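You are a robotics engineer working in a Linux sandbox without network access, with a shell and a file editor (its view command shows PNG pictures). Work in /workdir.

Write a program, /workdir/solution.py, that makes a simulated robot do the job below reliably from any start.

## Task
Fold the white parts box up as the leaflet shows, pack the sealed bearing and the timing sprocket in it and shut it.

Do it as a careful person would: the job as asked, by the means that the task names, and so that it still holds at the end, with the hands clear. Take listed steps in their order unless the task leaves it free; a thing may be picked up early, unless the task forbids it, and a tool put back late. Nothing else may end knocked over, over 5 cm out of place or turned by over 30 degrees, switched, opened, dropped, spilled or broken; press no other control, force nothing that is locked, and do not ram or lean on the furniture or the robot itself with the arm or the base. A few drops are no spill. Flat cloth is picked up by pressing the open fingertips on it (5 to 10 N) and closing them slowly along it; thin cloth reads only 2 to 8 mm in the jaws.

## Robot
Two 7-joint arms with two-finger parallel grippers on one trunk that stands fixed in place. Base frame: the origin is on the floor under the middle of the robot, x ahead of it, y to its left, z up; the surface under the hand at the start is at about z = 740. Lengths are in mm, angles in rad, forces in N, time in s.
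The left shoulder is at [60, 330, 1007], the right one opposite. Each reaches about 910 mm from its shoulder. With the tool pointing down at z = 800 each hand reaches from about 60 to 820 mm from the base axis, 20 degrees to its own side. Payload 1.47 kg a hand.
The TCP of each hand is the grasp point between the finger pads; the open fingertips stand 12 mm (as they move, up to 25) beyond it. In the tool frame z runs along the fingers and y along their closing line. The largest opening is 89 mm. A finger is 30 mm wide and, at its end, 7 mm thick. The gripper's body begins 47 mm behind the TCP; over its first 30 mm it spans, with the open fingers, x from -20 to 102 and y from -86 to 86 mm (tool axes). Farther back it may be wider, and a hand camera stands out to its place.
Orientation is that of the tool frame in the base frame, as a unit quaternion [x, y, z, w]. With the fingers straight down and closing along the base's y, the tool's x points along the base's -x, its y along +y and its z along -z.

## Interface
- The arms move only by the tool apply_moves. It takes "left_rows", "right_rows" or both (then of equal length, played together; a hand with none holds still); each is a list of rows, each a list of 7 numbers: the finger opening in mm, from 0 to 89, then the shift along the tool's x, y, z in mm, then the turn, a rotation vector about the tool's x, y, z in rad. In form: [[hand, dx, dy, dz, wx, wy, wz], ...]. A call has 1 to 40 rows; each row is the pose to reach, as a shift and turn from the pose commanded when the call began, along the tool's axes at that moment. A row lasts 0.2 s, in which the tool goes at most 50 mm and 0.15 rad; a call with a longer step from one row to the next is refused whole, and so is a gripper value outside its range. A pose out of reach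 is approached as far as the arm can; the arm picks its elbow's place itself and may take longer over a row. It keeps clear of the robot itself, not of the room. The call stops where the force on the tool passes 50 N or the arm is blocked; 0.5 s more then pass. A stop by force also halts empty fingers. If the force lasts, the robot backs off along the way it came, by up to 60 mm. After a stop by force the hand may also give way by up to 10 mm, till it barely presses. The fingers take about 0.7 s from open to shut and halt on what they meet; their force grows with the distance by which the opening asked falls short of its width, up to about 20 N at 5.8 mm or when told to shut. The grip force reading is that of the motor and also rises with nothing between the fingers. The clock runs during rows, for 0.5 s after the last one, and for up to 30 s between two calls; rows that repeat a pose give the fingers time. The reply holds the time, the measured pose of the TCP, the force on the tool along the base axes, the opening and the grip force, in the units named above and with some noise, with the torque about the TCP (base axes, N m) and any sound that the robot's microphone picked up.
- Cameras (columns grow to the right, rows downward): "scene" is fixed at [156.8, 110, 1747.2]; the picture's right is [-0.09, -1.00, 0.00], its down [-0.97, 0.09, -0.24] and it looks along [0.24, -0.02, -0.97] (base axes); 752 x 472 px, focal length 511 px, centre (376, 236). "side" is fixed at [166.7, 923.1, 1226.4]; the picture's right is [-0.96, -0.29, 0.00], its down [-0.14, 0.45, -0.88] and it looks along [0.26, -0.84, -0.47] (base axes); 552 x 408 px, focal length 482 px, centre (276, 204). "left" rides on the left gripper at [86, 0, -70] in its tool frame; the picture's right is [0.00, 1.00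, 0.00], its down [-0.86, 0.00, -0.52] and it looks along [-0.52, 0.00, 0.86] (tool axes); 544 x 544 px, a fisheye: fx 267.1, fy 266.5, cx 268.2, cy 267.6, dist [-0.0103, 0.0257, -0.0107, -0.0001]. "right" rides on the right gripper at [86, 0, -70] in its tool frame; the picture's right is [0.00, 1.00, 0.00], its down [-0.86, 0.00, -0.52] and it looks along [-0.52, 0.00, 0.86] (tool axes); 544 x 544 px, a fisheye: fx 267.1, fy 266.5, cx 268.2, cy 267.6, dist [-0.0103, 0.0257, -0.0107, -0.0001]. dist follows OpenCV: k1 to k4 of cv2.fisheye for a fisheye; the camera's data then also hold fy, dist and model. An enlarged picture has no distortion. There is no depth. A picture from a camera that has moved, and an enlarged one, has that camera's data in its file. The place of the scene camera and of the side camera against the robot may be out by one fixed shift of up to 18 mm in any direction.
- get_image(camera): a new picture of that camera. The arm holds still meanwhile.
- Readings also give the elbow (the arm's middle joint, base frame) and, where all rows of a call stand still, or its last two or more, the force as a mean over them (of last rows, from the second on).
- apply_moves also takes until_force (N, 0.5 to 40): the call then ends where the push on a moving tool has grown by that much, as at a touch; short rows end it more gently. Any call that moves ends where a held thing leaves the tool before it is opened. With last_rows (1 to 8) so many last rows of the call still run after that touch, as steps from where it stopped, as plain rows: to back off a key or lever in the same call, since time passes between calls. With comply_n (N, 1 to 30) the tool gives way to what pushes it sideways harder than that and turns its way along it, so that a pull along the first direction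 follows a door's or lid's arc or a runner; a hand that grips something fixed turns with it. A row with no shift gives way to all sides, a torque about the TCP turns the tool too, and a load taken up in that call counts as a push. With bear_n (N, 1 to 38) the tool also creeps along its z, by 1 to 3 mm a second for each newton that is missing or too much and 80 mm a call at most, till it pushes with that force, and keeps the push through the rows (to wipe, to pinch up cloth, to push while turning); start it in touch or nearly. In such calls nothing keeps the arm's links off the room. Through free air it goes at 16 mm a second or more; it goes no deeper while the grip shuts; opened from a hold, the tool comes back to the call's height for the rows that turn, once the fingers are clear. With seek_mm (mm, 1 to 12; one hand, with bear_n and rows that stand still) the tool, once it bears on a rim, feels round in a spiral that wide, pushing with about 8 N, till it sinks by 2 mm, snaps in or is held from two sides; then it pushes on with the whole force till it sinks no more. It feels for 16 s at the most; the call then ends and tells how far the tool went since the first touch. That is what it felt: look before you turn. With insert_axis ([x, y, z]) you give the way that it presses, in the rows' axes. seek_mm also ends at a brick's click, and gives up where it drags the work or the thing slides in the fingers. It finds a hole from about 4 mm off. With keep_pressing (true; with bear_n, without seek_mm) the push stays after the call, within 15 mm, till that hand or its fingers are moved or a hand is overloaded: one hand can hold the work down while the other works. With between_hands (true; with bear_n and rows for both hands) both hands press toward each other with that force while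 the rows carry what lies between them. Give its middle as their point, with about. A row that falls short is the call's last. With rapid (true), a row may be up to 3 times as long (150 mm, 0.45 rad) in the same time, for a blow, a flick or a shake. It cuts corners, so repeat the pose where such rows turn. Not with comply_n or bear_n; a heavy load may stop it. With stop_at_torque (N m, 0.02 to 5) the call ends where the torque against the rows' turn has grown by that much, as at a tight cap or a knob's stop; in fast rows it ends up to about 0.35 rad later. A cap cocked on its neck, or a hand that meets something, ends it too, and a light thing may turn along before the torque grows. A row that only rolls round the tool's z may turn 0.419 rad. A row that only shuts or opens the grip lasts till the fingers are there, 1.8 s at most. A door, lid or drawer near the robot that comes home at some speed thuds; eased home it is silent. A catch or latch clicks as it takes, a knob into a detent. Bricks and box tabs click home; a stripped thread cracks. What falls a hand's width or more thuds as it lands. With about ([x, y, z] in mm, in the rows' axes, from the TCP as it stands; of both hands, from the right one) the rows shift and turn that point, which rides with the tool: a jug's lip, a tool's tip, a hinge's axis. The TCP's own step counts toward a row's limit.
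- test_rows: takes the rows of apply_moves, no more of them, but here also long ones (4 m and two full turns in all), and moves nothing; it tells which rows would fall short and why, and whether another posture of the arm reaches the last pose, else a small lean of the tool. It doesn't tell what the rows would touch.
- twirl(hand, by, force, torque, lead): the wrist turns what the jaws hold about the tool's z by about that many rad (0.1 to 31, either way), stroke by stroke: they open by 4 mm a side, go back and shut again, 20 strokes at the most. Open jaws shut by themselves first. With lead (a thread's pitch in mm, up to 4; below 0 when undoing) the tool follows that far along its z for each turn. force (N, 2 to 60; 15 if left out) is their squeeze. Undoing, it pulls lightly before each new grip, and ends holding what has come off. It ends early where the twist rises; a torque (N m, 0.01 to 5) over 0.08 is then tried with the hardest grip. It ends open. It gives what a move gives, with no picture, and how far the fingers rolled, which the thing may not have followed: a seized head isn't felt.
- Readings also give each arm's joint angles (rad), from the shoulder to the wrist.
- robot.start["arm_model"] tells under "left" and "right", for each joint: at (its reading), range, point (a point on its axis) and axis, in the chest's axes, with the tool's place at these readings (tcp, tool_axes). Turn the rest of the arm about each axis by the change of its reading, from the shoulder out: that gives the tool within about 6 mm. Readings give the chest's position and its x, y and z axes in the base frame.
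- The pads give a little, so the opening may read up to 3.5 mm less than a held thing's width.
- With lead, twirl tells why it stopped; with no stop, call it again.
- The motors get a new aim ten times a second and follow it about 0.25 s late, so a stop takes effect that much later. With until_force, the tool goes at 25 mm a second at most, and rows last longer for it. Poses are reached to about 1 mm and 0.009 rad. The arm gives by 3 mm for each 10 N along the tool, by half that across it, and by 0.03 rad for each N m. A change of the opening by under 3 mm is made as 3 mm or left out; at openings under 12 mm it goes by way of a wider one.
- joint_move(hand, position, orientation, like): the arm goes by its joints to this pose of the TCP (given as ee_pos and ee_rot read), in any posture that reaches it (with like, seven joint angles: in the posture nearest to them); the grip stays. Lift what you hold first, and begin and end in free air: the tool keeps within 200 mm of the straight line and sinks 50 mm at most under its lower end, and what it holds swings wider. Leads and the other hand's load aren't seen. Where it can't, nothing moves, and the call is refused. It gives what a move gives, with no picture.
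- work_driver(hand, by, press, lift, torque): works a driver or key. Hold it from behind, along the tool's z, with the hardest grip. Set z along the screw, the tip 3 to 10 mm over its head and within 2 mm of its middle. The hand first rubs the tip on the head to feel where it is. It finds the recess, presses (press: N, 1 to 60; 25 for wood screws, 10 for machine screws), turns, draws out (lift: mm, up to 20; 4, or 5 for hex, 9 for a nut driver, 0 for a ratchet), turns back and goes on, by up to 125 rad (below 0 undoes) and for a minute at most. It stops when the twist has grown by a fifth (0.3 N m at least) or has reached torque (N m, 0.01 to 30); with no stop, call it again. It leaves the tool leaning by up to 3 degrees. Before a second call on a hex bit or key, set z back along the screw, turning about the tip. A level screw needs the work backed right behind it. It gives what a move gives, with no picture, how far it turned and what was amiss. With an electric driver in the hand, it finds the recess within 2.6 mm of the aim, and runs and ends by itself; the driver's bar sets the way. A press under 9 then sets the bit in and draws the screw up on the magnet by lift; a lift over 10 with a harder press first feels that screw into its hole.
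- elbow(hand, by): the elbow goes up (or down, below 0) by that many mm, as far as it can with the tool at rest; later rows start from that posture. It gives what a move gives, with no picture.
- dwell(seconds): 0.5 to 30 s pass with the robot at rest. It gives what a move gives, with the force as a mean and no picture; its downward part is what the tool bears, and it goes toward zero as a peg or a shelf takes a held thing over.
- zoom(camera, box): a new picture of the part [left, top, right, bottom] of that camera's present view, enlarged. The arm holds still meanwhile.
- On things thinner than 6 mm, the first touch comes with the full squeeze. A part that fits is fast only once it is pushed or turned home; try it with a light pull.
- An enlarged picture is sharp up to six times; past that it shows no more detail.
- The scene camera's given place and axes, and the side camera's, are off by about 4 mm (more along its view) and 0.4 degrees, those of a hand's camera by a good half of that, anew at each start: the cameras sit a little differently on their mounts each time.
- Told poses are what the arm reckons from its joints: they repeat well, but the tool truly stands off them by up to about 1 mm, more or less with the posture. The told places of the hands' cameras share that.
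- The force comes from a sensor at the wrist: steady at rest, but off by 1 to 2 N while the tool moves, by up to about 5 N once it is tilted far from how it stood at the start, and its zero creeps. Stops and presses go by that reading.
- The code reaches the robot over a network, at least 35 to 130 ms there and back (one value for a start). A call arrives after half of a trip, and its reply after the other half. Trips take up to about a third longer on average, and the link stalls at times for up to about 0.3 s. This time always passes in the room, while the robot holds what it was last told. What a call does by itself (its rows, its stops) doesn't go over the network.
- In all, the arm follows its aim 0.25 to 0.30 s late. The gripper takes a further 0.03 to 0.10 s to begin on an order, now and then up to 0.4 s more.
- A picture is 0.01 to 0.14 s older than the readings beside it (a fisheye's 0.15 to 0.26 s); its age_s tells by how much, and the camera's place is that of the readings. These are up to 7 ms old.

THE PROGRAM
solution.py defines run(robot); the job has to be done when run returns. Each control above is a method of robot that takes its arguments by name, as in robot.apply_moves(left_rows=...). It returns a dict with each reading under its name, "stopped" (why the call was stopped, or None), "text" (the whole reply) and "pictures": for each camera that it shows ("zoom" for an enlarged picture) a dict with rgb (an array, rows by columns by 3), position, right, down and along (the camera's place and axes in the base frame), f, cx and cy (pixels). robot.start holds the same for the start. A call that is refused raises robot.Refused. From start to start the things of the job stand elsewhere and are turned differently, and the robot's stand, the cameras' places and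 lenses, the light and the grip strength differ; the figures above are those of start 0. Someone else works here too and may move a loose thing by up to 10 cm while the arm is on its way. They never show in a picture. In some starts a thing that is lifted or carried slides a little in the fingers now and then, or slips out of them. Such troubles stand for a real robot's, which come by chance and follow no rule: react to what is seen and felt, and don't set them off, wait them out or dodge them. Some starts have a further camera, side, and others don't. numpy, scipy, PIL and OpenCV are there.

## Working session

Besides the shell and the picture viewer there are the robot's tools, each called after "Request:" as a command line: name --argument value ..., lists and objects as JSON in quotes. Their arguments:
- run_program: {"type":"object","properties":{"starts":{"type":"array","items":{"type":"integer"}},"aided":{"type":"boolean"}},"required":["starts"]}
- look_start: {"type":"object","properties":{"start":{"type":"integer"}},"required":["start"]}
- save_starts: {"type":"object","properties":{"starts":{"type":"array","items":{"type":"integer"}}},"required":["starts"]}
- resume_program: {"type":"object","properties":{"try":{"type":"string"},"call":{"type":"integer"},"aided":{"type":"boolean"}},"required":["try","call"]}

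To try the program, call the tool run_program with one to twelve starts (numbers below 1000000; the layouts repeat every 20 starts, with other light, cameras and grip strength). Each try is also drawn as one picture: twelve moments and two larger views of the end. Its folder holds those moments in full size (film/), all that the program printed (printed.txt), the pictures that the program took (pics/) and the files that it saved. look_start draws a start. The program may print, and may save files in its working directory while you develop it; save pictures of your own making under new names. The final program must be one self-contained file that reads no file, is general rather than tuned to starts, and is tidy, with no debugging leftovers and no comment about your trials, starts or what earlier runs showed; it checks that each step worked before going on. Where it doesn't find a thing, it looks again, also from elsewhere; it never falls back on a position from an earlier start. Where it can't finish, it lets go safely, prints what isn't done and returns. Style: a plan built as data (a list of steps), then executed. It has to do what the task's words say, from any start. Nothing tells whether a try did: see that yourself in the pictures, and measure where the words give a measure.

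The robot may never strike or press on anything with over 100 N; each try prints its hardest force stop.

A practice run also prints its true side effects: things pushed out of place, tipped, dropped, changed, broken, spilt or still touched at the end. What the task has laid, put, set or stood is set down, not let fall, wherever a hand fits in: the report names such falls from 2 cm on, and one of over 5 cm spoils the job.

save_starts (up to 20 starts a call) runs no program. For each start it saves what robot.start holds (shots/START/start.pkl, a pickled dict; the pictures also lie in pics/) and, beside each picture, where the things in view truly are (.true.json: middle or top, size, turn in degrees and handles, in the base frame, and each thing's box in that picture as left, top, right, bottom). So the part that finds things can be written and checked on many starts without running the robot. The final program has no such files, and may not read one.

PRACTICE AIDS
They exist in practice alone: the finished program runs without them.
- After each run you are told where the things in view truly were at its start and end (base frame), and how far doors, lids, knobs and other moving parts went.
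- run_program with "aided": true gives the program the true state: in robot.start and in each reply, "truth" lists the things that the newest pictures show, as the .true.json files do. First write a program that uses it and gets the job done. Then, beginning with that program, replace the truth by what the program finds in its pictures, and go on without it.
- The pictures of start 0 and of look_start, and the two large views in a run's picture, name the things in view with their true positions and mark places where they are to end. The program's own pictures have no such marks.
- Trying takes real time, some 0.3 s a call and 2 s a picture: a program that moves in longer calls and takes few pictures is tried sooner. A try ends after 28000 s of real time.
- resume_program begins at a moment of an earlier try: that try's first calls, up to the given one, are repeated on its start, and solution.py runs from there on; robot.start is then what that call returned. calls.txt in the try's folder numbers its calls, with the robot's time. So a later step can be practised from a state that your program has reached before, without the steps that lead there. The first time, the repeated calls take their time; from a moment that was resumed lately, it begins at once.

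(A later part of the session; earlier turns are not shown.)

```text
truly, at the start (base frame, mm): white parts box middle [466.0, 94.0, 741.0], turned 30.0 degrees; sealed bearing middle [449.0, -127.0, 749.0], turned -120.0 degrees; white parts box inside top [466.0, 96.0, 743.0], turned 30.0 degrees; timing sprocket middle [681.0, -139.0, 750.0], turned 62.0 degrees; white parts box right side middle [563.0, 151.0, 741.0], turned to -0.0 degrees (shut 90.0, open 0.0); white parts box right back ear middle [504.0, 252.0, 741.0], turned to 0.0 degrees (shut 90.0, open 0.0); white parts box right front ear middle [622.0, 50.0, 741.0], turned to -0.0 degrees (shut 90.0, open 0.0); white parts box back wall middle [407.0, 196.0, 741.0], turned to -0.0 degrees (shut 90.0, open 0.0); leaflet middle [807.0, 268.0, 873.0], turned -81.0 degrees; white parts box left front ear middle [429.0, -64.0, 741.0], turned to -0.0 degrees (shut 90.0, open 0.0); white parts box front wall middle [526.0, -7.0, 741.0], turned to -0.0 degrees (shut 90.0, open 0.0); white parts box right lid wing middle [437.0, 347.0, 741.0], turned to 0.0 degrees (shut 90.0, open 0.0); white parts box inner wall middle [555.0, -56.0, 741.0], turned to -0.0 degrees (shut 90.0, open 0.0); white parts box wall top middle [540.0, -32.0, 741.0], turned to -0.0 degrees (shut 90.0, open 0.0); white parts box lid middle [350.0, 292.0, 741.0], turned to 0.0 degrees (shut 90.0, open 0.0); white parts box left side middle [370.0, 38.0, 741.0], turned to 0.0 degrees (shut 90.0, open 0.0)
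truly, at the end (base frame, mm): white parts box middle [481.0, -93.0, 741.0], turned 1.0 degrees; sealed bearing middle [448.0, -94.0, 752.0], turned -49.0 degrees; white parts box inside top [481.0, -91.0, 743.0], turned 1.0 degrees; timing sprocket middle [518.0, -92.0, 753.0], turned 111.0 degrees; white parts box wall top middle [483.0, -181.0, 792.0], turned to 90.8 degrees (shut 90.0, open 0.0); white parts box left front ear middle [426.0, -182.0, 767.0], turned to 89.6 degrees (shut 90.0, open 0.0); white parts box front wall middle [483.0, -185.0, 767.0], turned to 89.4 degrees (shut 90.0, open 0.0); white parts box lid flap middle [483.0, -173.0, 769.0], turned to 86.6 degrees (shut 90.0, open 0.0); white parts box inner wall middle [483.0, -177.0, 767.0], turned to 88.4 degrees (shut 90.0, open 0.0); white parts box lid middle [481.0, -86.0, 791.0], turned to 93.2 degrees (shut 90.0, open 0.0); white parts box left lid wing middle [401.0, -90.0, 771.0], turned to 96.3 degrees (shut 90.0, open 0.0); white parts box left side middle [395.0, -95.0, 767.0], turned to 89.6 degrees (shut 90.0, open 0.0); white parts box right front ear middle [541.0, -180.0, 767.0], turned to 89.6 degrees (shut 90.0, open 0.0); white parts box right lid wing middle [561.0, -87.0, 771.0], turned to 97.6 degrees (shut 90.0, open 0.0); white parts box right side middle [568.0, -91.0, 767.0], turned to 89.4 degrees (shut 90.0, open 0.0); white parts box left back ear middle [421.0, -6.0, 767.0], turned to 89.4 degrees (shut 90.0, open 0.0)
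truly, parts that move: white parts box right side turns from 90 (shut) to 0 (open) degrees: -0 at the start, -0 to 143.8 on the way, 89.4 at the end; white parts box right back ear turns from 90 (shut) to 0 (open) degrees: 0 at the start, -21.1 to 168.5 on the way, 89.4 at the end; white parts box right front ear turns from 90 (shut) to 0 (open) degrees: -0 at the start, -21.2 to 172 on the way, 89.6 at the end; white parts box back wall turns from 90 (shut) to 0 (open) degrees: -0 at the start, -0.1 to 89.4 on the way, 87.6 at the end; white parts box left front ear turns from 90 (shut) to 0 (open) degrees: -0 at the start, -25 to 167.7 on the way, 89.6 at the end; white parts box front wall turns from 90 (shut) to 0 (open) degrees: -0 at the start, -0 to 90.6 on the way, 89.4 at the end; white parts box right lid wing turns from 90 (shut) to 0 (open) degrees: 0 at the start, 0 to 172 on the way, 97.6 at the end; white parts box inner wall turns from 90 (shut) to 0 (open) degrees: -0 at the start, -0 to 108 on the way, 88.4 at the end
The box is folded, packed and shut.

start 149: the program ran to its end; ended at 1071 s after 613 calls; force stops 0; side effects: none; picture: runs/102_start149/film.png
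truly, at the start (base frame, mm): white parts box middle [423.0, 107.0, 741.0], turned 28.0 degrees; sealed bearing middle [372.0, -219.0, 749.0], turned -23.0 degrees; white parts box inside top [422.0, 109.0, 743.0], turned 28.0 degrees; timing sprocket middle [550.0, -269.0, 750.0], turned 38.0 degrees; white parts box right side middle [521.0, 160.0, 741.0], turned to -0.0 degrees (shut 90.0, open 0.0); white parts box front wall middle [478.0, 4.0, 741.0], turned to -0.0 degrees (shut 90.0, open 0.0); white parts box wall top middle [492.0, -22.0, 741.0], turned to -0.0 degrees (shut 90.0, open 0.0); white parts box right front ear middle [577.0, 57.0, 741.0], turned to -0.0 degrees (shut 90.0, open 0.0); white parts box left side middle [324.0, 54.0, 741.0], turned to 0.0 degrees (shut 90.0, open 0.0); white parts box back wall middle [367.0, 210.0, 741.0], turned to -0.0 degrees (shut 90.0, open 0.0); white parts box inner wall middle [505.0, -47.0, 741.0], turned to -0.0 degrees (shut 90.0, open 0.0); white parts box right back ear middle [466.0, 263.0, 741.0], turned to 0.0 degrees (shut 90.0, open 0.0); white parts box left front ear middle [380.0, -50.0, 741.0], turned to -0.0 degrees (shut 90.0, open 0.0); white parts box left back ear middle [269.0, 157.0, 741.0], turned to 0.0 degrees (shut 90.0, open 0.0); white parts box lid middle [314.0, 309.0, 741.0], turned to -0.0 degrees (shut 90.0, open 0.0); white parts box right lid wing middle [402.0, 360.0, 741.0], turned to 0.0 degrees (shut 90.0, open 0.0)
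truly, at the end (base frame, mm): white parts box middle [451.0, -95.0, 741.0], turned 1.0 degrees; sealed bearing middle [415.0, -96.0, 752.0], turned 47.0 degrees; white parts box inside top [451.0, -93.0, 743.0], turned 1.0 degrees; timing sprocket middle [484.0, -94.0, 753.0], turned 83.0 degrees; white parts box wall top middle [453.0, -183.0, 793.0], turned to 90.0 degrees (shut 90.0, open 0.0); white parts box left front ear middle [396.0, -184.0, 767.0], turned to 89.6 degrees (shut 90.0, open 0.0); white parts box front wall middle [453.0, -186.0, 767.0], turned to 89.4 degrees (shut 90.0, open 0.0); white parts box lid flap middle [453.0, -175.0, 769.0], turned to 86.6 degrees (shut 90.0, open 0.0); white parts box inner wall middle [453.0, -179.0, 767.0], turned to 89.2 degrees (shut 90.0, open 0.0); white parts box lid middle [451.0, -87.0, 791.0], turned to 93.2 degrees (shut 90.0, open 0.0); white parts box left lid wing middle [371.0, -93.0, 771.0], turned to 96.0 degrees (shut 90.0, open 0.0); white parts box left side middle [364.0, -97.0, 767.0], turned to 89.7 degrees (shut 90.0, open 0.0); white parts box right front ear middle [510.0, -182.0, 767.0], turned to 89.6 degrees (shut 90.0, open 0.0); white parts box right lid wing middle [530.0, -89.0, 771.0], turned to 97.2 degrees (shut 90.0, open 0.0); white parts box left back ear middle [391.0, -8.0, 767.0], turned to 89.5 degrees (shut 90.0, open 0.0); white parts box right side middle [538.0, -92.0, 767.0], turned to 89.4 degrees (shut 90.0, open 0.0)
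truly, parts that move: white parts box right side turns from 90 (shut) to 0 (open) degrees: -0 at the start, -0 to 144.3 on the way, 89.4 at the end; white parts box front wall turns from 90 (shut) to 0 (open) degrees: -0 at the start, -0 to 90.6 on the way, 89.4 at the end; white parts box wall top turns from 90 (shut) to 0 (open) degrees: -0 at the start, -0 to 97.5 on the way, 90 at the end; white parts box right front ear turns from 90 (shut) to 0 (open) degrees: -0 at the start, -22.5 to 170.4 on the way, 89.6 at the end; white parts box left side turns from 90 (shut) to 0 (open) degrees: 0 at the start, 0 to 145.7 on the way, 89.7 at the end; white parts box back wall turns from 90 (shut) to 0 (open) degrees: -0 at the start, -0.1 to 89.2 on the way, 87.6 at the end; white parts box inner wall turns from 90 (shut) to 0 (open) degrees: -0 at the start, -0 to 107.9 on the way, 89.2 at the end; white parts box right back ear turns from 90 (shut) to 0 (open) degrees: 0 at the start, -22.5 to 172 on the way, 89.4 at the end
The box is folded, packed and shut.
```

View /workdir/runs/102_start148/film.png

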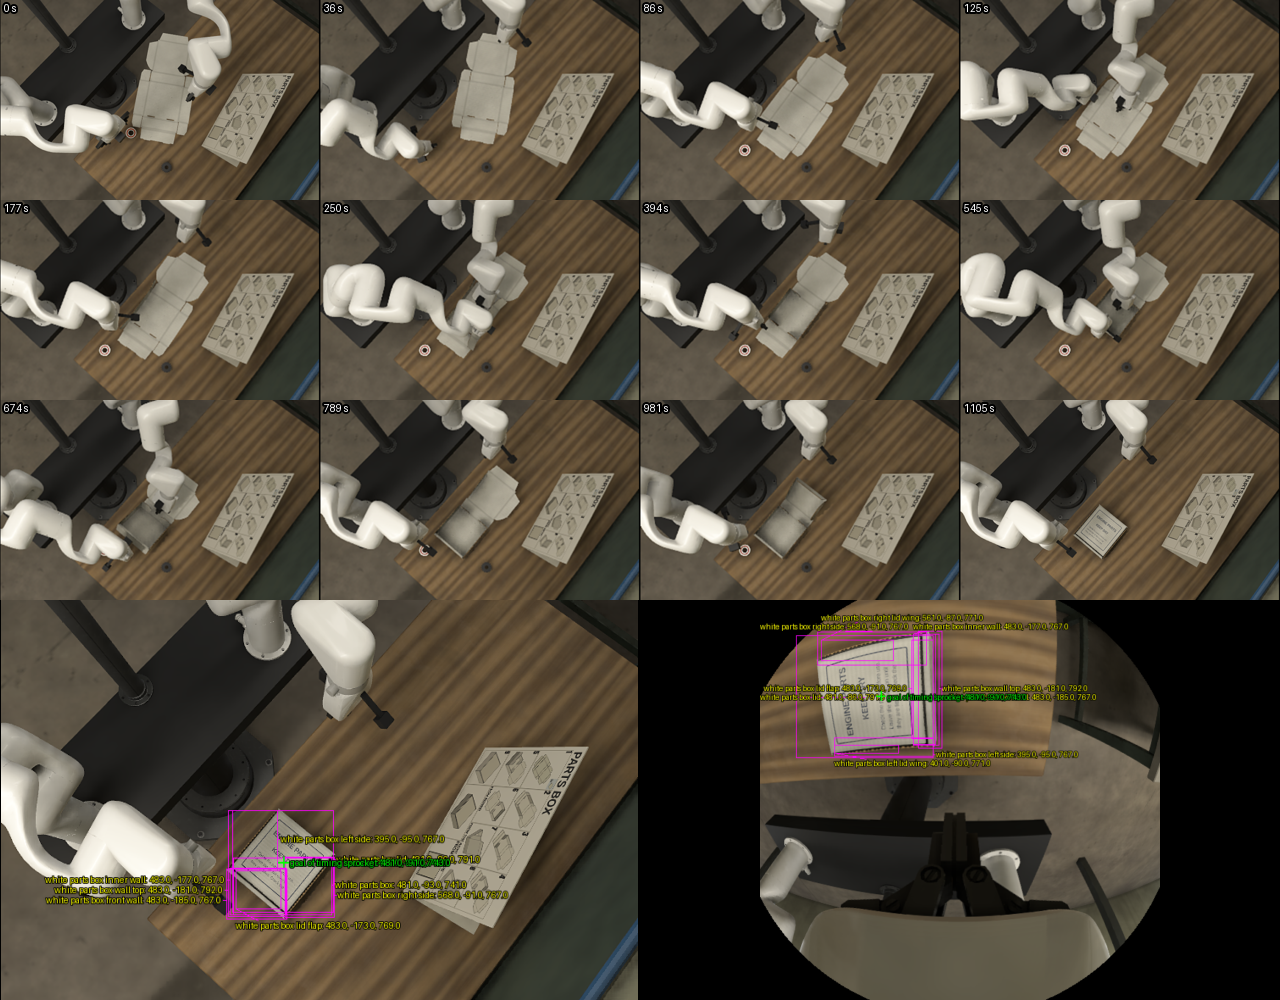

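```bash
cd /workdir; cmp solution.py final_e.py && echo same
```

```text
same
```

Request:
run_program --starts '[150,151,152,153,154,155,156,157,158,159]'

```text
start 150: the program ran to its end; ended at 1144 s after 650 calls; force stops 0; side effects: none; picture: runs/103_start150/film.png
truly, at the start (base frame, mm): white parts box middle [578.0, -23.0, 741.0], turned 21.0 degrees; sealed bearing middle [474.0, -251.0, 749.0], turned -131.0 degrees; white parts box inside top [577.0, -21.0, 743.0], turned 21.0 degrees; timing sprocket middle [670.0, -269.0, 750.0], turned -104.0 degrees; white parts box left back ear middle [432.0, 47.0, 741.0], turned to 0.0 degrees (shut 90.0, open 0.0); white parts box left lid wing middle [400.0, 159.0, 741.0], turned to 0.0 degrees (shut 90.0, open 0.0); white parts box left side middle [473.0, -62.0, 741.0], turned to 0.0 degrees (shut 90.0, open 0.0); white parts box left front ear middle [515.0, -172.0, 741.0], turned to -0.0 degrees (shut 90.0, open 0.0); white parts box back wall middle [536.0, 87.0, 741.0], turned to -0.0 degrees (shut 90.0, open 0.0); white parts box lid middle [496.0, 192.0, 741.0], turned to 0.0 degrees (shut 90.0, open 0.0); white parts box lid flap middle [458.0, 292.0, 741.0], turned to 0.0 degrees (shut 90.0, open 0.0); white parts box wall top middle [630.0, -159.0, 741.0], turned to -0.0 degrees (shut 90.0, open 0.0); white parts box inner wall middle [640.0, -186.0, 741.0], turned to 0.0 degrees (shut 90.0, open 0.0); white parts box right back ear middle [641.0, 126.0, 741.0], turned to 0.0 degrees (shut 90.0, open 0.0); white parts box front wall middle [620.0, -132.0, 741.0], turned to -0.0 degrees (shut 90.0, open 0.0); white parts box right lid wing middle [590.0, 231.0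, 741.0], turned to 0.0 degrees (shut 90.0, open 0.0)
truly, at the end (base frame, mm): white parts box middle [483.0, -94.0, 741.0], turned 1.0 degrees; sealed bearing middle [448.0, -95.0, 752.0], turned -113.0 degrees; white parts box inside top [483.0, -92.0, 743.0], turned 1.0 degrees; timing sprocket middle [516.0, -93.0, 753.0], turned -88.0 degrees; white parts box wall top middle [485.0, -182.0, 792.0], turned to 90.8 degrees (shut 90.0, open 0.0); white parts box left front ear middle [427.0, -183.0, 767.0], turned to 89.6 degrees (shut 90.0, open 0.0); white parts box front wall middle [485.0, -185.0, 767.0], turned to 89.4 degrees (shut 90.0, open 0.0); white parts box lid flap middle [485.0, -174.0, 769.0], turned to 86.6 degrees (shut 90.0, open 0.0); white parts box inner wall middle [485.0, -178.0, 767.0], turned to 88.4 degrees (shut 90.0, open 0.0); white parts box lid middle [483.0, -86.0, 791.0], turned to 93.2 degrees (shut 90.0, open 0.0); white parts box left lid wing middle [403.0, -91.0, 771.0], turned to 96.7 degrees (shut 90.0, open 0.0); white parts box left side middle [396.0, -95.0, 767.0], turned to 89.4 degrees (shut 90.0, open 0.0); white parts box right front ear middle [542.0, -181.0, 767.0], turned to 89.6 degrees (shut 90.0, open 0.0); white parts box right lid wing middle [562.0, -88.0, 771.0], turned to 97.6 degrees (shut 90.0, open 0.0); white parts box left back ear middle [423.0, -6.0, 767.0], turned to 89.4 degrees (shut 90.0, open 0.0); white parts box right side middle [570.0, -92.0, 767.0], turned to 89.4 degrees (shut 90.0, open 0.0)
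truly, parts that move: white parts box left back ear turns from 90 (shut) to 0 (open) degrees: 0 at the start, -25.1 to 170.4 on the way, 89.4 at the end; white parts box left lid wing turns from 90 (shut) to 0 (open) degrees: 0 at the start, 0 to 170.6 on the way, 96.7 at the end; white parts box left side turns from 90 (shut) to 0 (open) degrees: 0 at the start, 0 to 145.2 on the way, 89.4 at the end; white parts box left front ear turns from 90 (shut) to 0 (open) degrees: -0 at the start, -25.1 to 171.6 on the way, 89.6 at the end; white parts box back wall turns from 90 (shut) to 0 (open) degrees: -0 at the start, -0.2 to 89.2 on the way, 87.6 at the end; white parts box lid turns from 90 (shut) to 0 (open) degrees: 0 at the start, -1.7 to 93.2 on the way, 93.2 at the end; white parts box lid flap turns from 90 (shut) to 0 (open) degrees: 0 at the start, 0 to 114.2 on the way, 86.6 at the end; white parts box wall top turns from 90 (shut) to 0 (open) degrees: -0 at the start, -0 to 98.4 on the way, 90.8 at the end
The box is folded, packed and shut.

start 151: the program ran to its end; ended at 1154 s after 682 calls; force stops 0; side effects: none; picture: runs/103_start151/film.png
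truly, at the start (base frame, mm): white parts box middle [494.0, 223.0, 741.0], turned 9.0 degrees; sealed bearing middle [436.0, -96.0, 749.0], turned 75.0 degrees; white parts box inside top [493.0, 224.0, 743.0], turned 9.0 degrees; timing sprocket middle [531.0, -137.0, 750.0], turned -98.0 degrees; white parts box inner wall middle [520.0, 50.0, 741.0], turned to 0.0 degrees (shut 90.0, open 0.0); white parts box wall top middle [516.0, 78.0, 741.0], turned to -0.0 degrees (shut 90.0, open 0.0); white parts box front wall middle [512.0, 107.0, 741.0], turned to -0.0 degrees (shut 90.0, open 0.0); white parts box left front ear middle [401.0, 89.0, 741.0], turned to -0.0 degrees (shut 90.0, open 0.0); white parts box left side middle [383.0, 205.0, 741.0], turned to 0.0 degrees (shut 90.0, open 0.0); white parts box right front ear middle [622.0, 124.0, 741.0], turned to -0.0 degrees (shut 90.0, open 0.0); white parts box left back ear middle [365.0, 321.0, 741.0], turned to 0.0 degrees (shut 90.0, open 0.0); white parts box back wall middle [476.0, 339.0, 741.0], turned to -0.0 degrees (shut 90.0, open 0.0); white parts box right side middle [605.0, 240.0, 741.0], turned to 0.0 degrees (shut 90.0, open 0.0); white parts box left lid wing middle [357.0, 437.0, 741.0], turned to 0.0 degrees (shut 90.0, open 0.0); white parts box right back ear middle [587.0, 355.0, 741.0], turned to 0.0 degrees (shut 90.0, open 0.0); white parts box lid middle [459.0, 449.0, 741.0], turned to 0.0 degrees (shut 90.0, open 0.0)
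truly, at the end (base frame, mm): white parts box middle [481.0, -93.0, 741.0], turned 1.0 degrees; sealed bearing middle [448.0, -92.0, 752.0], turned 146.0 degrees; white parts box inside top [481.0, -91.0, 743.0], turned 1.0 degrees; timing sprocket middle [516.0, -92.0, 753.0], turned -88.0 degrees; white parts box wall top middle [482.0, -181.0, 793.0], turned to 90.0 degrees (shut 90.0, open 0.0); white parts box left front ear middle [425.0, -182.0, 767.0], turned to 89.6 degrees (shut 90.0, open 0.0); white parts box front wall middle [482.0, -185.0, 767.0], turned to 89.4 degrees (shut 90.0, open 0.0); white parts box lid flap middle [482.0, -173.0, 769.0], turned to 86.5 degrees (shut 90.0, open 0.0); white parts box inner wall middle [482.0, -178.0, 767.0], turned to 89.2 degrees (shut 90.0, open 0.0); white parts box lid middle [481.0, -86.0, 791.0], turned to 93.2 degrees (shut 90.0, open 0.0); white parts box left lid wing middle [401.0, -90.0, 771.0], turned to 95.6 degrees (shut 90.0, open 0.0); white parts box left side middle [395.0, -94.0, 767.0], turned to 89.4 degrees (shut 90.0, open 0.0); white parts box right front ear middle [540.0, -181.0, 767.0], turned to 89.6 degrees (shut 90.0, open 0.0); white parts box right lid wing middle [561.0, -88.0, 771.0], turned to 97.3 degrees (shut 90.0, open 0.0); white parts box right side middle [568.0, -92.0, 767.0], turned to 89.4 degrees (shut 90.0, open 0.0); white parts box left back ear middle [422.0, -5.0, 767.0], turned to 89.5 degrees (shut 90.0, open 0.0)
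truly, parts that move: white parts box inner wall turns from 90 (shut) to 0 (open) degrees: 0 at the start, 0 to 109.3 on the way, 89.2 at the end; white parts box wall top turns from 90 (shut) to 0 (open) degrees: -0 at the start, -0 to 98.5 on the way, 90 at the end; white parts box front wall turns from 90 (shut) to 0 (open) degrees: -0 at the start, -0 to 90.6 on the way, 89.4 at the end; white parts box left front ear turns from 90 (shut) to 0 (open) degrees: -0 at the start, -20.8 to 170.6 on the way, 89.6 at the end; white parts box left side turns from 90 (shut) to 0 (open) degrees: 0 at the start, 0 to 143.6 on the way, 89.4 at the end; white parts box right front ear turns from 90 (shut) to 0 (open) degrees: -0 at the start, -18.6 to 171.3 on the way, 89.6 at the end; white parts box left back ear turns from 90 (shut) to 0 (open) degrees: 0 at the start, -20.8 to 171.2 on the way, 89.5 at the end; white parts box back wall turns from 90 (shut) to 0 (open) degrees: -0 at the start, -0.1 to 89.7 on the way, 87.6 at the end
The box is folded, packed and shut.

start 152: the program ran to its end; ended at 1117 s after 646 calls; force stops 0; side effects: none; picture: runs/103_start152/film.png
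truly, at the start (base frame, mm): white parts box middle [514.0, 125.0, 741.0], turned -18.0 degrees; sealed bearing middle [635.0, -197.0, 749.0], turned -134.0 degrees; white parts box inside top [514.0, 126.0, 743.0], turned -18.0 degrees; timing sprocket middle [471.0, -218.0, 750.0], turned 19.0 degrees; white parts box left side middle [407.0, 160.0, 741.0], turned to 0.0 degrees (shut 90.0, open 0.0); white parts box left back ear middle [444.0, 271.0, 741.0], turned to 0.0 degrees (shut 90.0, open 0.0); white parts box left front ear middle [370.0, 48.0, 741.0], turned to -0.0 degrees (shut 90.0, open 0.0); white parts box back wall middle [550.0, 236.0, 741.0], turned to -0.0 degrees (shut 90.0, open 0.0); white parts box front wall middle [477.0, 13.0, 741.0], turned to -0.0 degrees (shut 90.0, open 0.0); white parts box wall top middle [468.0, -14.0, 741.0], turned to -0.0 degrees (shut 90.0, open 0.0); white parts box right side middle [620.0, 89.0, 741.0], turned to 0.0 degrees (shut 90.0, open 0.0); white parts box inner wall middle [459.0, -41.0, 741.0], turned to 0.0 degrees (shut 90.0, open 0.0); white parts box left lid wing middle [490.0, 377.0, 741.0], turned to 0.0 degrees (shut 90.0, open 0.0); white parts box right back ear middle [657.0, 200.0, 741.0], turned to 0.0 degrees (shut 90.0, open 0.0); white parts box lid middle [586.0, 342.0, 741.0], turned to 0.0 degrees (shut 90.0, open 0.0); white parts box right front ear middle [583.0, -22.0, 741.0], turned to -0.0 degrees (shut 90.0, open 0.0)
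truly, at the end (base frame, mm): white parts box middle [511.0, -93.0, 741.0], turned 0.0 degrees; sealed bearing middle [479.0, -94.0, 752.0], turned -110.0 degrees; white parts box inside top [511.0, -91.0, 743.0], turned 0.0 degrees; timing sprocket middle [546.0, -93.0, 753.0], turned 75.0 degrees; white parts box wall top middle [511.0, -181.0, 793.0], turned to 90.2 degrees (shut 90.0, open 0.0); white parts box left front ear middle [454.0, -181.0, 767.0], turned to 89.6 degrees (shut 90.0, open 0.0); white parts box lid flap middle [511.0, -173.0, 770.0], turned to 86.7 degrees (shut 90.0, open 0.0); white parts box front wall middle [511.0, -185.0, 767.0], turned to 89.4 degrees (shut 90.0, open 0.0); white parts box inner wall middle [511.0, -178.0, 767.0], turned to 89.0 degrees (shut 90.0, open 0.0); white parts box lid middle [511.0, -86.0, 792.0], turned to 93.0 degrees (shut 90.0, open 0.0); white parts box left lid wing middle [431.0, -89.0, 772.0], turned to 96.8 degrees (shut 90.0, open 0.0); white parts box left side middle [424.0, -93.0, 767.0], turned to 89.4 degrees (shut 90.0, open 0.0); white parts box right front ear middle [569.0, -181.0, 767.0], turned to 89.6 degrees (shut 90.0, open 0.0); white parts box right lid wing middle [590.0, -89.0, 772.0], turned to 97.6 degrees (shut 90.0, open 0.0); white parts box right side middle [598.0, -93.0, 767.0], turned to 89.4 degrees (shut 90.0, open 0.0); white parts box left back ear middle [453.0, -4.0, 767.0], turned to 89.4 degrees (shut 90.0, open 0.0)
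truly, parts that move: white parts box left side turns from 90 (shut) to 0 (open) degrees: 0 at the start, 0 to 144.4 on the way, 89.4 at the end; white parts box left back ear turns from 90 (shut) to 0 (open) degrees: 0 at the start, -22.8 to 171.6 on the way, 89.4 at the end; white parts box left front ear turns from 90 (shut) to 0 (open) degrees: -0 at the start, -22.8 to 170.1 on the way, 89.6 at the end; white parts box back wall turns from 90 (shut) to 0 (open) degrees: -0 at the start, -0.1 to 89.4 on the way, 87.6 at the end; white parts box front wall turns from 90 (shut) to 0 (open) degrees: -0 at the start, -0 to 90.7 on the way, 89.4 at the end; white parts box wall top turns from 90 (shut) to 0 (open) degrees: -0 at the start, -0 to 98.1 on the way, 90.2 at the end; white parts box right side turns from 90 (shut) to 0 (open) degrees: 0 at the start, 0 to 143.3 on the way, 89.4 at the end; white parts box inner wall turns from 90 (shut) to 0 (open) degrees: 0 at the start, 0 to 108.6 on the way, 89 at the end
The box is folded, packed and shut.

start 153: the program ran to its end; ended at 1089 s after 608 calls; force stops 0; side effects: none; picture: runs/103_start153/film.png
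truly, at the start (base frame, mm): white parts box middle [535.0, 61.0, 741.0], turned -21.0 degrees; sealed bearing middle [541.0, -216.0, 749.0], turned -160.0 degrees; white parts box inside top [536.0, 63.0, 743.0], turned -21.0 degrees; timing sprocket middle [730.0, -181.0, 750.0], turned -112.0 degrees; white parts box left side middle [430.0, 101.0, 741.0], turned to 0.0 degrees (shut 90.0, open 0.0); white parts box left back ear middle [471.0, 210.0, 741.0], turned to 0.0 degrees (shut 90.0, open 0.0); white parts box back wall middle [576.0, 171.0, 741.0], turned to -0.0 degrees (shut 90.0, open 0.0); white parts box left front ear middle [389.0, -9.0, 741.0], turned to -0.0 degrees (shut 90.0, open 0.0); white parts box left lid wing middle [522.0, 315.0, 741.0], turned to 0.0 degrees (shut 90.0, open 0.0); white parts box inner wall middle [473.0, -102.0, 741.0], turned to 0.0 degrees (shut 90.0, open 0.0); white parts box wall top middle [483.0, -76.0, 741.0], turned to -0.0 degrees (shut 90.0, open 0.0); white parts box front wall middle [494.0, -49.0, 741.0], turned to -0.0 degrees (shut 90.0, open 0.0); white parts box lid middle [616.0, 276.0, 741.0], turned to 0.0 degrees (shut 90.0, open 0.0); white parts box right side middle [640.0, 22.0, 741.0], turned to 0.0 degrees (shut 90.0, open 0.0); white parts box right back ear middle [681.0, 131.0, 741.0], turned to 0.0 degrees (shut 90.0, open 0.0); white parts box right front ear middle [598.0, -88.0, 741.0], turned to -0.0 degrees (shut 90.0, open 0.0)
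truly, at the end (base frame, mm): white parts box middle [511.0, -93.0, 741.0], turned 0.0 degrees; sealed bearing middle [484.0, -102.0, 752.0], turned -102.0 degrees; white parts box inside top [511.0, -91.0, 743.0], turned 0.0 degrees; timing sprocket middle [548.0, -93.0, 753.0], turned 180.0 degrees; white parts box wall top middle [511.0, -181.0, 793.0], turned to 90.5 degrees (shut 90.0, open 0.0); white parts box left front ear middle [453.0, -181.0, 767.0], turned to 89.6 degrees (shut 90.0, open 0.0); white parts box front wall middle [511.0, -184.0, 767.0], turned to 89.4 degrees (shut 90.0, open 0.0); white parts box lid flap middle [511.0, -173.0, 769.0], turned to 86.6 degrees (shut 90.0, open 0.0); white parts box inner wall middle [511.0, -177.0, 767.0], turned to 88.7 degrees (shut 90.0, open 0.0); white parts box lid middle [511.0, -86.0, 791.0], turned to 93.2 degrees (shut 90.0, open 0.0); white parts box left lid wing middle [431.0, -88.0, 771.0], turned to 95.9 degrees (shut 90.0, open 0.0); white parts box left side middle [424.0, -92.0, 767.0], turned to 89.5 degrees (shut 90.0, open 0.0); white parts box right front ear middle [568.0, -181.0, 767.0], turned to 89.6 degrees (shut 90.0, open 0.0); white parts box right lid wing middle [591.0, -89.0, 771.0], turned to 97.5 degrees (shut 90.0, open 0.0); white parts box right side middle [598.0, -93.0, 767.0], turned to 89.4 degrees (shut 90.0, open 0.0); white parts box left back ear middle [453.0, -4.0, 767.0], turned to 89.4 degrees (shut 90.0, open 0.0)
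truly, parts that move: white parts box left side turns from 90 (shut) to 0 (open) degrees: 0 at the start, 0 to 144.7 on the way, 89.5 at the end; white parts box left back ear turns from 90 (shut) to 0 (open) degrees: 0 at the start, -23.6 to 171.4 on the way, 89.4 at the end; white parts box back wall turns from 90 (shut) to 0 (open) degrees: -0 at the start, -0.1 to 89.5 on the way, 87.6 at the end; white parts box left front ear turns from 90 (shut) to 0 (open) degrees: -0 at the start, -23.6 to 170.4 on the way, 89.6 at the end; white parts box left lid wing turns from 90 (shut) to 0 (open) degrees: 0 at the start, 0 to 169.6 on the way, 95.9 at the end; white parts box inner wall turns from 90 (shut) to 0 (open) degrees: 0 at the start, 0 to 108.9 on the way, 88.7 at the end; white parts box wall top turns from 90 (shut) to 0 (open) degrees: -0 at the start, -0 to 97.9 on the way, 90.5 at the end; white parts box front wall turns from 90 (shut) to 0 (open) degrees: -0 at the start, -0 to 90.6 on the way, 89.4 at the end
The box is folded, packed and shut.

start 154: the program ran to its end; ended at 1147 s after 649 calls; force stops 0; side effects: none; picture: runs/103_start154/film.png
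truly, at the start (base frame, mm): white parts box middle [386.0, 69.0, 741.0], turned 8.0 degrees; sealed bearing middle [290.0, -230.0, 749.0], turned -171.0 degrees; white parts box inside top [386.0, 71.0, 743.0], turned 8.0 degrees; timing sprocket middle [499.0, -281.0, 750.0], turned 106.0 degrees; leaflet middle [644.0, 175.0, 873.0], turned -91.0 degrees; white parts box right back ear middle [481.0, 201.0, 741.0], turned to 0.0 degrees (shut 90.0, open 0.0); white parts box back wall middle [370.0, 186.0, 741.0], turned to -0.0 degrees (shut 90.0, open 0.0); white parts box right side middle [497.0, 85.0, 741.0], turned to 0.0 degrees (shut 90.0, open 0.0); white parts box right lid wing middle [455.0, 314.0, 741.0], turned to 0.0 degrees (shut 90.0, open 0.0); white parts box lid middle [354.0, 297.0, 741.0], turned to 0.0 degrees (shut 90.0, open 0.0); white parts box left back ear middle [259.0, 170.0, 741.0], turned to 0.0 degrees (shut 90.0, open 0.0); white parts box left side middle [275.0, 54.0, 741.0], turned to 0.0 degrees (shut 90.0, open 0.0); white parts box right front ear middle [513.0, -31.0, 741.0], turned to -0.0 degrees (shut 90.0, open 0.0); white parts box front wall middle [402.0, -47.0, 741.0], turned to -0.0 degrees (shut 90.0, open 0.0); white parts box inner wall middle [410.0, -103.0, 741.0], turned to 0.0 degrees (shut 90.0, open 0.0); white parts box left lid wing middle [253.0, 286.0, 741.0], turned to 0.0 degrees (shut 90.0, open 0.0)
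truly, at the end (base frame, mm): white parts box middle [357.0, -95.0, 741.0], turned 1.0 degrees; sealed bearing middle [322.0, -95.0, 752.0], turned -162.0 degrees; white parts box inside top [357.0, -93.0, 743.0], turned 1.0 degrees; timing sprocket middle [391.0, -94.0, 753.0], turned 120.0 degrees; white parts box wall top middle [358.0, -183.0, 793.0], turned to 89.5 degrees (shut 90.0, open 0.0); white parts box front wall middle [358.0, -187.0, 767.0], turned to 89.4 degrees (shut 90.0, open 0.0); white parts box lid flap middle [358.0, -175.0, 769.0], turned to 86.6 degrees (shut 90.0, open 0.0); white parts box inner wall middle [358.0, -180.0, 767.0], turned to 89.7 degrees (shut 90.0, open 0.0); white parts box left front ear middle [301.0, -184.0, 767.0], turned to 89.6 degrees (shut 90.0, open 0.0); white parts box right front ear middle [416.0, -183.0, 767.0], turned to 89.6 degrees (shut 90.0, open 0.0); white parts box lid middle [357.0, -88.0, 791.0], turned to 93.2 degrees (shut 90.0, open 0.0); white parts box left lid wing middle [277.0, -92.0, 771.0], turned to 96.1 degrees (shut 90.0, open 0.0); white parts box left side middle [270.0, -96.0, 767.0], turned to 89.5 degrees (shut 90.0, open 0.0); white parts box right lid wing middle [436.0, -90.0, 771.0], turned to 97.5 degrees (shut 90.0, open 0.0); white parts box right side middle [444.0, -94.0, 767.0], turned to 89.4 degrees (shut 90.0, open 0.0); white parts box left back ear middle [297.0, -7.0, 767.0], turned to 89.4 degrees (shut 90.0, open 0.0)
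truly, parts that move: white parts box right back ear turns from 90 (shut) to 0 (open) degrees: 0 at the start, -23.8 to 169.7 on the way, 89.4 at the end; white parts box back wall turns from 90 (shut) to 0 (open) degrees: -0 at the start, -0.1 to 89.6 on the way, 87.6 at the end; white parts box right side turns from 90 (shut) to 0 (open) degrees: 0 at the start, 0 to 144.8 on the way, 89.4 at the end; white parts box right lid wing turns from 90 (shut) to 0 (open) degrees: 0 at the start, 0 to 172 on the way, 97.5 at the end; white parts box lid turns from 90 (shut) to 0 (open) degrees: 0 at the start, -1.8 to 93.2 on the way, 93.2 at the end; white parts box left back ear turns from 90 (shut) to 0 (open) degrees: 0 at the start, -25.4 to 171.4 on the way, 89.4 at the end; white parts box left side turns from 90 (shut) to 0 (open) degrees: 0 at the start, 0 to 145.3 on the way, 89.5 at the end; white parts box right front ear turns from 90 (shut) to 0 (open) degrees: -0 at the start, -23.8 to 172 on the way, 89.6 at the end
The box is folded, packed and shut.

start 155: the program ran to its end; ended at 1156 s after 658 calls; force stops 0; side effects: none; picture: runs/103_start155/film.png
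truly, at the start (base frame, mm): white parts box middle [406.0, 133.0, 741.0], turned -5.0 degrees; sealed bearing middle [494.0, -111.0, 749.0], turned -134.0 degrees; white parts box inside top [407.0, 134.0, 743.0], turned -5.0 degrees; timing sprocket middle [576.0, -114.0, 750.0], turned 164.0 degrees; white parts box back wall middle [417.0, 250.0, 741.0], turned to -0.0 degrees (shut 90.0, open 0.0); white parts box left back ear middle [305.0, 259.0, 741.0], turned to 0.0 degrees (shut 90.0, open 0.0); white parts box right back ear middle [528.0, 239.0, 741.0], turned to 0.0 degrees (shut 90.0, open 0.0); white parts box left side middle [295.0, 143.0, 741.0], turned to 0.0 degrees (shut 90.0, open 0.0); white parts box lid middle [427.0, 361.0, 741.0], turned to 0.0 degrees (shut 90.0, open 0.0); white parts box right side middle [518.0, 123.0, 741.0], turned to 0.0 degrees (shut 90.0, open 0.0); white parts box left lid wing middle [326.0, 374.0, 741.0], turned to 0.0 degrees (shut 90.0, open 0.0); white parts box right lid wing middle [529.0, 355.0, 741.0], turned to 0.0 degrees (shut 90.0, open 0.0); white parts box inner wall middle [391.0, -41.0, 741.0], turned to 0.0 degrees (shut 90.0, open 0.0); white parts box front wall middle [396.0, 16.0, 741.0], turned to -0.0 degrees (shut 90.0, open 0.0); white parts box wall top middle [393.0, -13.0, 741.0], turned to -0.0 degrees (shut 90.0, open 0.0); white parts box left front ear middle [284.0, 26.0, 741.0], turned to -0.0 degrees (shut 90.0, open 0.0)
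truly, at the end (base frame, mm): white parts box middle [452.0, -94.0, 741.0], turned 1.0 degrees; sealed bearing middle [417.0, -94.0, 752.0], turned -110.0 degrees; white parts box inside top [452.0, -92.0, 743.0], turned 1.0 degrees; timing sprocket middle [485.0, -94.0, 753.0], turned 179.0 degrees; white parts box wall top middle [453.0, -183.0, 793.0], turned to 89.8 degrees (shut 90.0, open 0.0); white parts box left front ear middle [395.0, -183.0, 767.0], turned to 89.6 degrees (shut 90.0, open 0.0); white parts box front wall middle [453.0, -186.0, 767.0], turned to 89.4 degrees (shut 90.0, open 0.0); white parts box lid flap middle [453.0, -174.0, 769.0], turned to 86.5 degrees (shut 90.0, open 0.0); white parts box inner wall middle [453.0, -179.0, 767.0], turned to 89.4 degrees (shut 90.0, open 0.0); white parts box lid middle [452.0, -87.0, 791.0], turned to 93.3 degrees (shut 90.0, open 0.0); white parts box left lid wing middle [372.0, -91.0, 771.0], turned to 97.4 degrees (shut 90.0, open 0.0); white parts box left side middle [365.0, -95.0, 767.0], turned to 89.4 degrees (shut 90.0, open 0.0); white parts box right front ear middle [510.0, -182.0, 767.0], turned to 89.6 degrees (shut 90.0, open 0.0); white parts box right lid wing middle [531.0, -89.0, 771.0], turned to 97.6 degrees (shut 90.0, open 0.0); white parts box right side middle [539.0, -93.0, 767.0], turned to 89.4 degrees (shut 90.0, open 0.0); white parts box left back ear middle [392.0, -6.0, 767.0], turned to 89.4 degrees (shut 90.0, open 0.0)
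truly, parts that move: white parts box back wall turns from 90 (shut) to 0 (open) degrees: -0 at the start, -0.1 to 89.6 on the way, 87.6 at the end; white parts box left back ear turns from 90 (shut) to 0 (open) degrees: 0 at the start, -24.4 to 170.7 on the way, 89.4 at the end; white parts box right back ear turns from 90 (shut) to 0 (open) degrees: 0 at the start, -20 to 172 on the way, 89.5 at the end; white parts box left side turns from 90 (shut) to 0 (open) degrees: 0 at the start, 0 to 144.9 on the way, 89.4 at the end; white parts box lid turns from 90 (shut) to 0 (open) degrees: 0 at the start, -1.8 to 93.3 on the way, 93.3 at the end; white parts box right side turns from 90 (shut) to 0 (open) degrees: 0 at the start, 0 to 143.4 on the way, 89.4 at the end; white parts box left lid wing turns from 90 (shut) to 0 (open) degrees: 0 at the start, 0 to 172 on the way, 97.4 at the end; white parts box right lid wing turns from 90 (shut) to 0 (open) degrees: 0 at the start, 0 to 172 on the way, 97.6 at the end
The box is folded, packed and shut.

start 156: the program ran to its end; ended at 1190 s after 663 calls; force stops 0; side effects: none; picture: runs/103_start156/film.png
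truly, at the start (base frame, mm): white parts box middle [564.0, 100.0, 741.0], turned -2.0 degrees; sealed bearing middle [410.0, -139.0, 749.0], turned -41.0 degrees; white parts box inside top [564.0, 102.0, 743.0], turned -2.0 degrees; timing sprocket middle [536.0, -243.0, 750.0], turned -106.0 degrees; white parts box left side middle [452.0, 103.0, 741.0], turned to 0.0 degrees (shut 90.0, open 0.0); white parts box left back ear middle [456.0, 220.0, 741.0], turned to 0.0 degrees (shut 90.0, open 0.0); white parts box back wall middle [568.0, 217.0, 741.0], turned to -0.0 degrees (shut 90.0, open 0.0); white parts box left front ear middle [449.0, -14.0, 741.0], turned to -0.0 degrees (shut 90.0, open 0.0); white parts box left lid wing middle [469.0, 335.0, 741.0], turned to 0.0 degrees (shut 90.0, open 0.0); white parts box front wall middle [561.0, -17.0, 741.0], turned to -0.0 degrees (shut 90.0, open 0.0); white parts box lid middle [571.0, 329.0, 741.0], turned to 0.0 degrees (shut 90.0, open 0.0); white parts box wall top middle [560.0, -46.0, 741.0], turned to -0.0 degrees (shut 90.0, open 0.0); white parts box inner wall middle [559.0, -75.0, 741.0], turned to 0.0 degrees (shut 90.0, open 0.0); white parts box right side middle [676.0, 96.0, 741.0], turned to 0.0 degrees (shut 90.0, open 0.0); white parts box right back ear middle [680.0, 213.0, 741.0], turned to 0.0 degrees (shut 90.0, open 0.0); white parts box right front ear middle [673.0, -21.0, 741.0], turned to -0.0 degrees (shut 90.0, open 0.0)
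truly, at the end (base frame, mm): white parts box middle [483.0, -91.0, 741.0], turned 0.0 degrees; sealed bearing middle [447.0, -93.0, 752.0], turned 30.0 degrees; white parts box inside top [483.0, -90.0, 743.0], turned 0.0 degrees; timing sprocket middle [516.0, -92.0, 753.0], turned 43.0 degrees; white parts box wall top middle [483.0, -180.0, 793.0], turned to 90.2 degrees (shut 90.0, open 0.0); white parts box left front ear middle [426.0, -180.0, 767.0], turned to 89.6 degrees (shut 90.0, open 0.0); white parts box front wall middle [483.0, -183.0, 767.0], turned to 89.4 degrees (shut 90.0, open 0.0); white parts box lid flap middle [483.0, -172.0, 769.0], turned to 86.5 degrees (shut 90.0, open 0.0); white parts box inner wall middle [483.0, -176.0, 767.0], turned to 89.0 degrees (shut 90.0, open 0.0); white parts box lid middle [483.0, -84.0, 791.0], turned to 93.2 degrees (shut 90.0, open 0.0); white parts box left lid wing middle [403.0, -88.0, 771.0], turned to 95.8 degrees (shut 90.0, open 0.0); white parts box left side middle [396.0, -92.0, 767.0], turned to 89.6 degrees (shut 90.0, open 0.0); white parts box right front ear middle [541.0, -179.0, 767.0], turned to 89.6 degrees (shut 90.0, open 0.0); white parts box right lid wing middle [562.0, -87.0, 771.0], turned to 97.6 degrees (shut 90.0, open 0.0); white parts box right side middle [569.0, -91.0, 767.0], turned to 89.4 degrees (shut 90.0, open 0.0); white parts box left back ear middle [424.0, -3.0, 767.0], turned to 89.4 degrees (shut 90.0, open 0.0)
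truly, parts that move: white parts box left side turns from 90 (shut) to 0 (open) degrees: 0 at the start, 0 to 145.7 on the way, 89.6 at the end; white parts box left back ear turns from 90 (shut) to 0 (open) degrees: 0 at the start, -26.5 to 170.3 on the way, 89.4 at the end; white parts box back wall turns from 90 (shut) to 0 (open) degrees: -0 at the start, -0.1 to 90.2 on the way, 87.6 at the end; white parts box left front ear turns from 90 (shut) to 0 (open) degrees: -0 at the start, -26.5 to 171.4 on the way, 89.6 at the end; white parts box left lid wing turns from 90 (shut) to 0 (open) degrees: 0 at the start, 0 to 168.6 on the way, 95.8 at the end; white parts box front wall turns from 90 (shut) to 0 (open) degrees: -0 at the start, -0 to 90.6 on the way, 89.4 at the end; white parts box lid turns from 90 (shut) to 0 (open) degrees: 0 at the start, -1.8 to 93.2 on the way, 93.2 at the end; white parts box wall top turns from 90 (shut) to 0 (open) degrees: -0 at the start, -0 to 98.1 on the way, 90.2 at the end
The box is folded, packed and shut.

start 157: the program ran to its end; ended at 1111 s after 639 calls; force stops 0; side effects: none; picture: runs/103_start157/film.png
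truly, at the start (base frame, mm): white parts box middle [504.0, 113.0, 741.0], turned -19.0 degrees; sealed bearing middle [416.0, -100.0, 749.0], turned -39.0 degrees; white parts box inside top [505.0, 115.0, 743.0], turned -19.0 degrees; timing sprocket middle [602.0, -87.0, 750.0], turned -48.0 degrees; white parts box left side middle [398.0, 150.0, 741.0], turned to 0.0 degrees (shut 90.0, open 0.0); white parts box left back ear middle [437.0, 260.0, 741.0], turned to 0.0 degrees (shut 90.0, open 0.0); white parts box right front ear middle [571.0, -35.0, 741.0], turned to -0.0 degrees (shut 90.0, open 0.0); white parts box inner wall middle [447.0, -52.0, 741.0], turned to 0.0 degrees (shut 90.0, open 0.0); white parts box back wall middle [543.0, 224.0, 741.0], turned to -0.0 degrees (shut 90.0, open 0.0); white parts box wall top middle [456.0, -25.0, 741.0], turned to -0.0 degrees (shut 90.0, open 0.0); white parts box left front ear middle [360.0, 39.0, 741.0], turned to -0.0 degrees (shut 90.0, open 0.0); white parts box left lid wing middle [485.0, 366.0, 741.0], turned to 0.0 degrees (shut 90.0, open 0.0); white parts box front wall middle [466.0, 2.0, 741.0], turned to -0.0 degrees (shut 90.0, open 0.0); white parts box lid middle [580.0, 329.0, 741.0], turned to 0.0 degrees (shut 90.0, open 0.0); white parts box right side middle [610.0, 76.0, 741.0], turned to 0.0 degrees (shut 90.0, open 0.0); white parts box right back ear middle [649.0, 186.0, 741.0], turned to 0.0 degrees (shut 90.0, open 0.0)
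truly, at the end (base frame, mm): white parts box middle [482.0, -93.0, 741.0], turned 0.0 degrees; sealed bearing middle [446.0, -94.0, 752.0], turned 16.0 degrees; white parts box inside top [482.0, -91.0, 743.0], turned 0.0 degrees; timing sprocket middle [516.0, -94.0, 753.0], turned -37.0 degrees; white parts box wall top middle [482.0, -181.0, 793.0], turned to 89.9 degrees (shut 90.0, open 0.0); white parts box left front ear middle [424.0, -181.0, 767.0], turned to 89.6 degrees (shut 90.0, open 0.0); white parts box front wall middle [482.0, -185.0, 767.0], turned to 89.4 degrees (shut 90.0, open 0.0); white parts box lid flap middle [482.0, -173.0, 769.0], turned to 86.6 degrees (shut 90.0, open 0.0); white parts box inner wall middle [482.0, -178.0, 767.0], turned to 89.3 degrees (shut 90.0, open 0.0); white parts box lid middle [482.0, -86.0, 791.0], turned to 93.1 degrees (shut 90.0, open 0.0); white parts box left lid wing middle [402.0, -89.0, 771.0], turned to 95.8 degrees (shut 90.0, open 0.0); white parts box left side middle [395.0, -93.0, 767.0], turned to 89.6 degrees (shut 90.0, open 0.0); white parts box right front ear middle [539.0, -182.0, 767.0], turned to 89.6 degrees (shut 90.0, open 0.0); white parts box right lid wing middle [561.0, -89.0, 772.0], turned to 97.4 degrees (shut 90.0, open 0.0); white parts box right side middle [569.0, -93.0, 767.0], turned to 89.4 degrees (shut 90.0, open 0.0); white parts box left back ear middle [424.0, -4.0, 767.0], turned to 89.4 degrees (shut 90.0, open 0.0)
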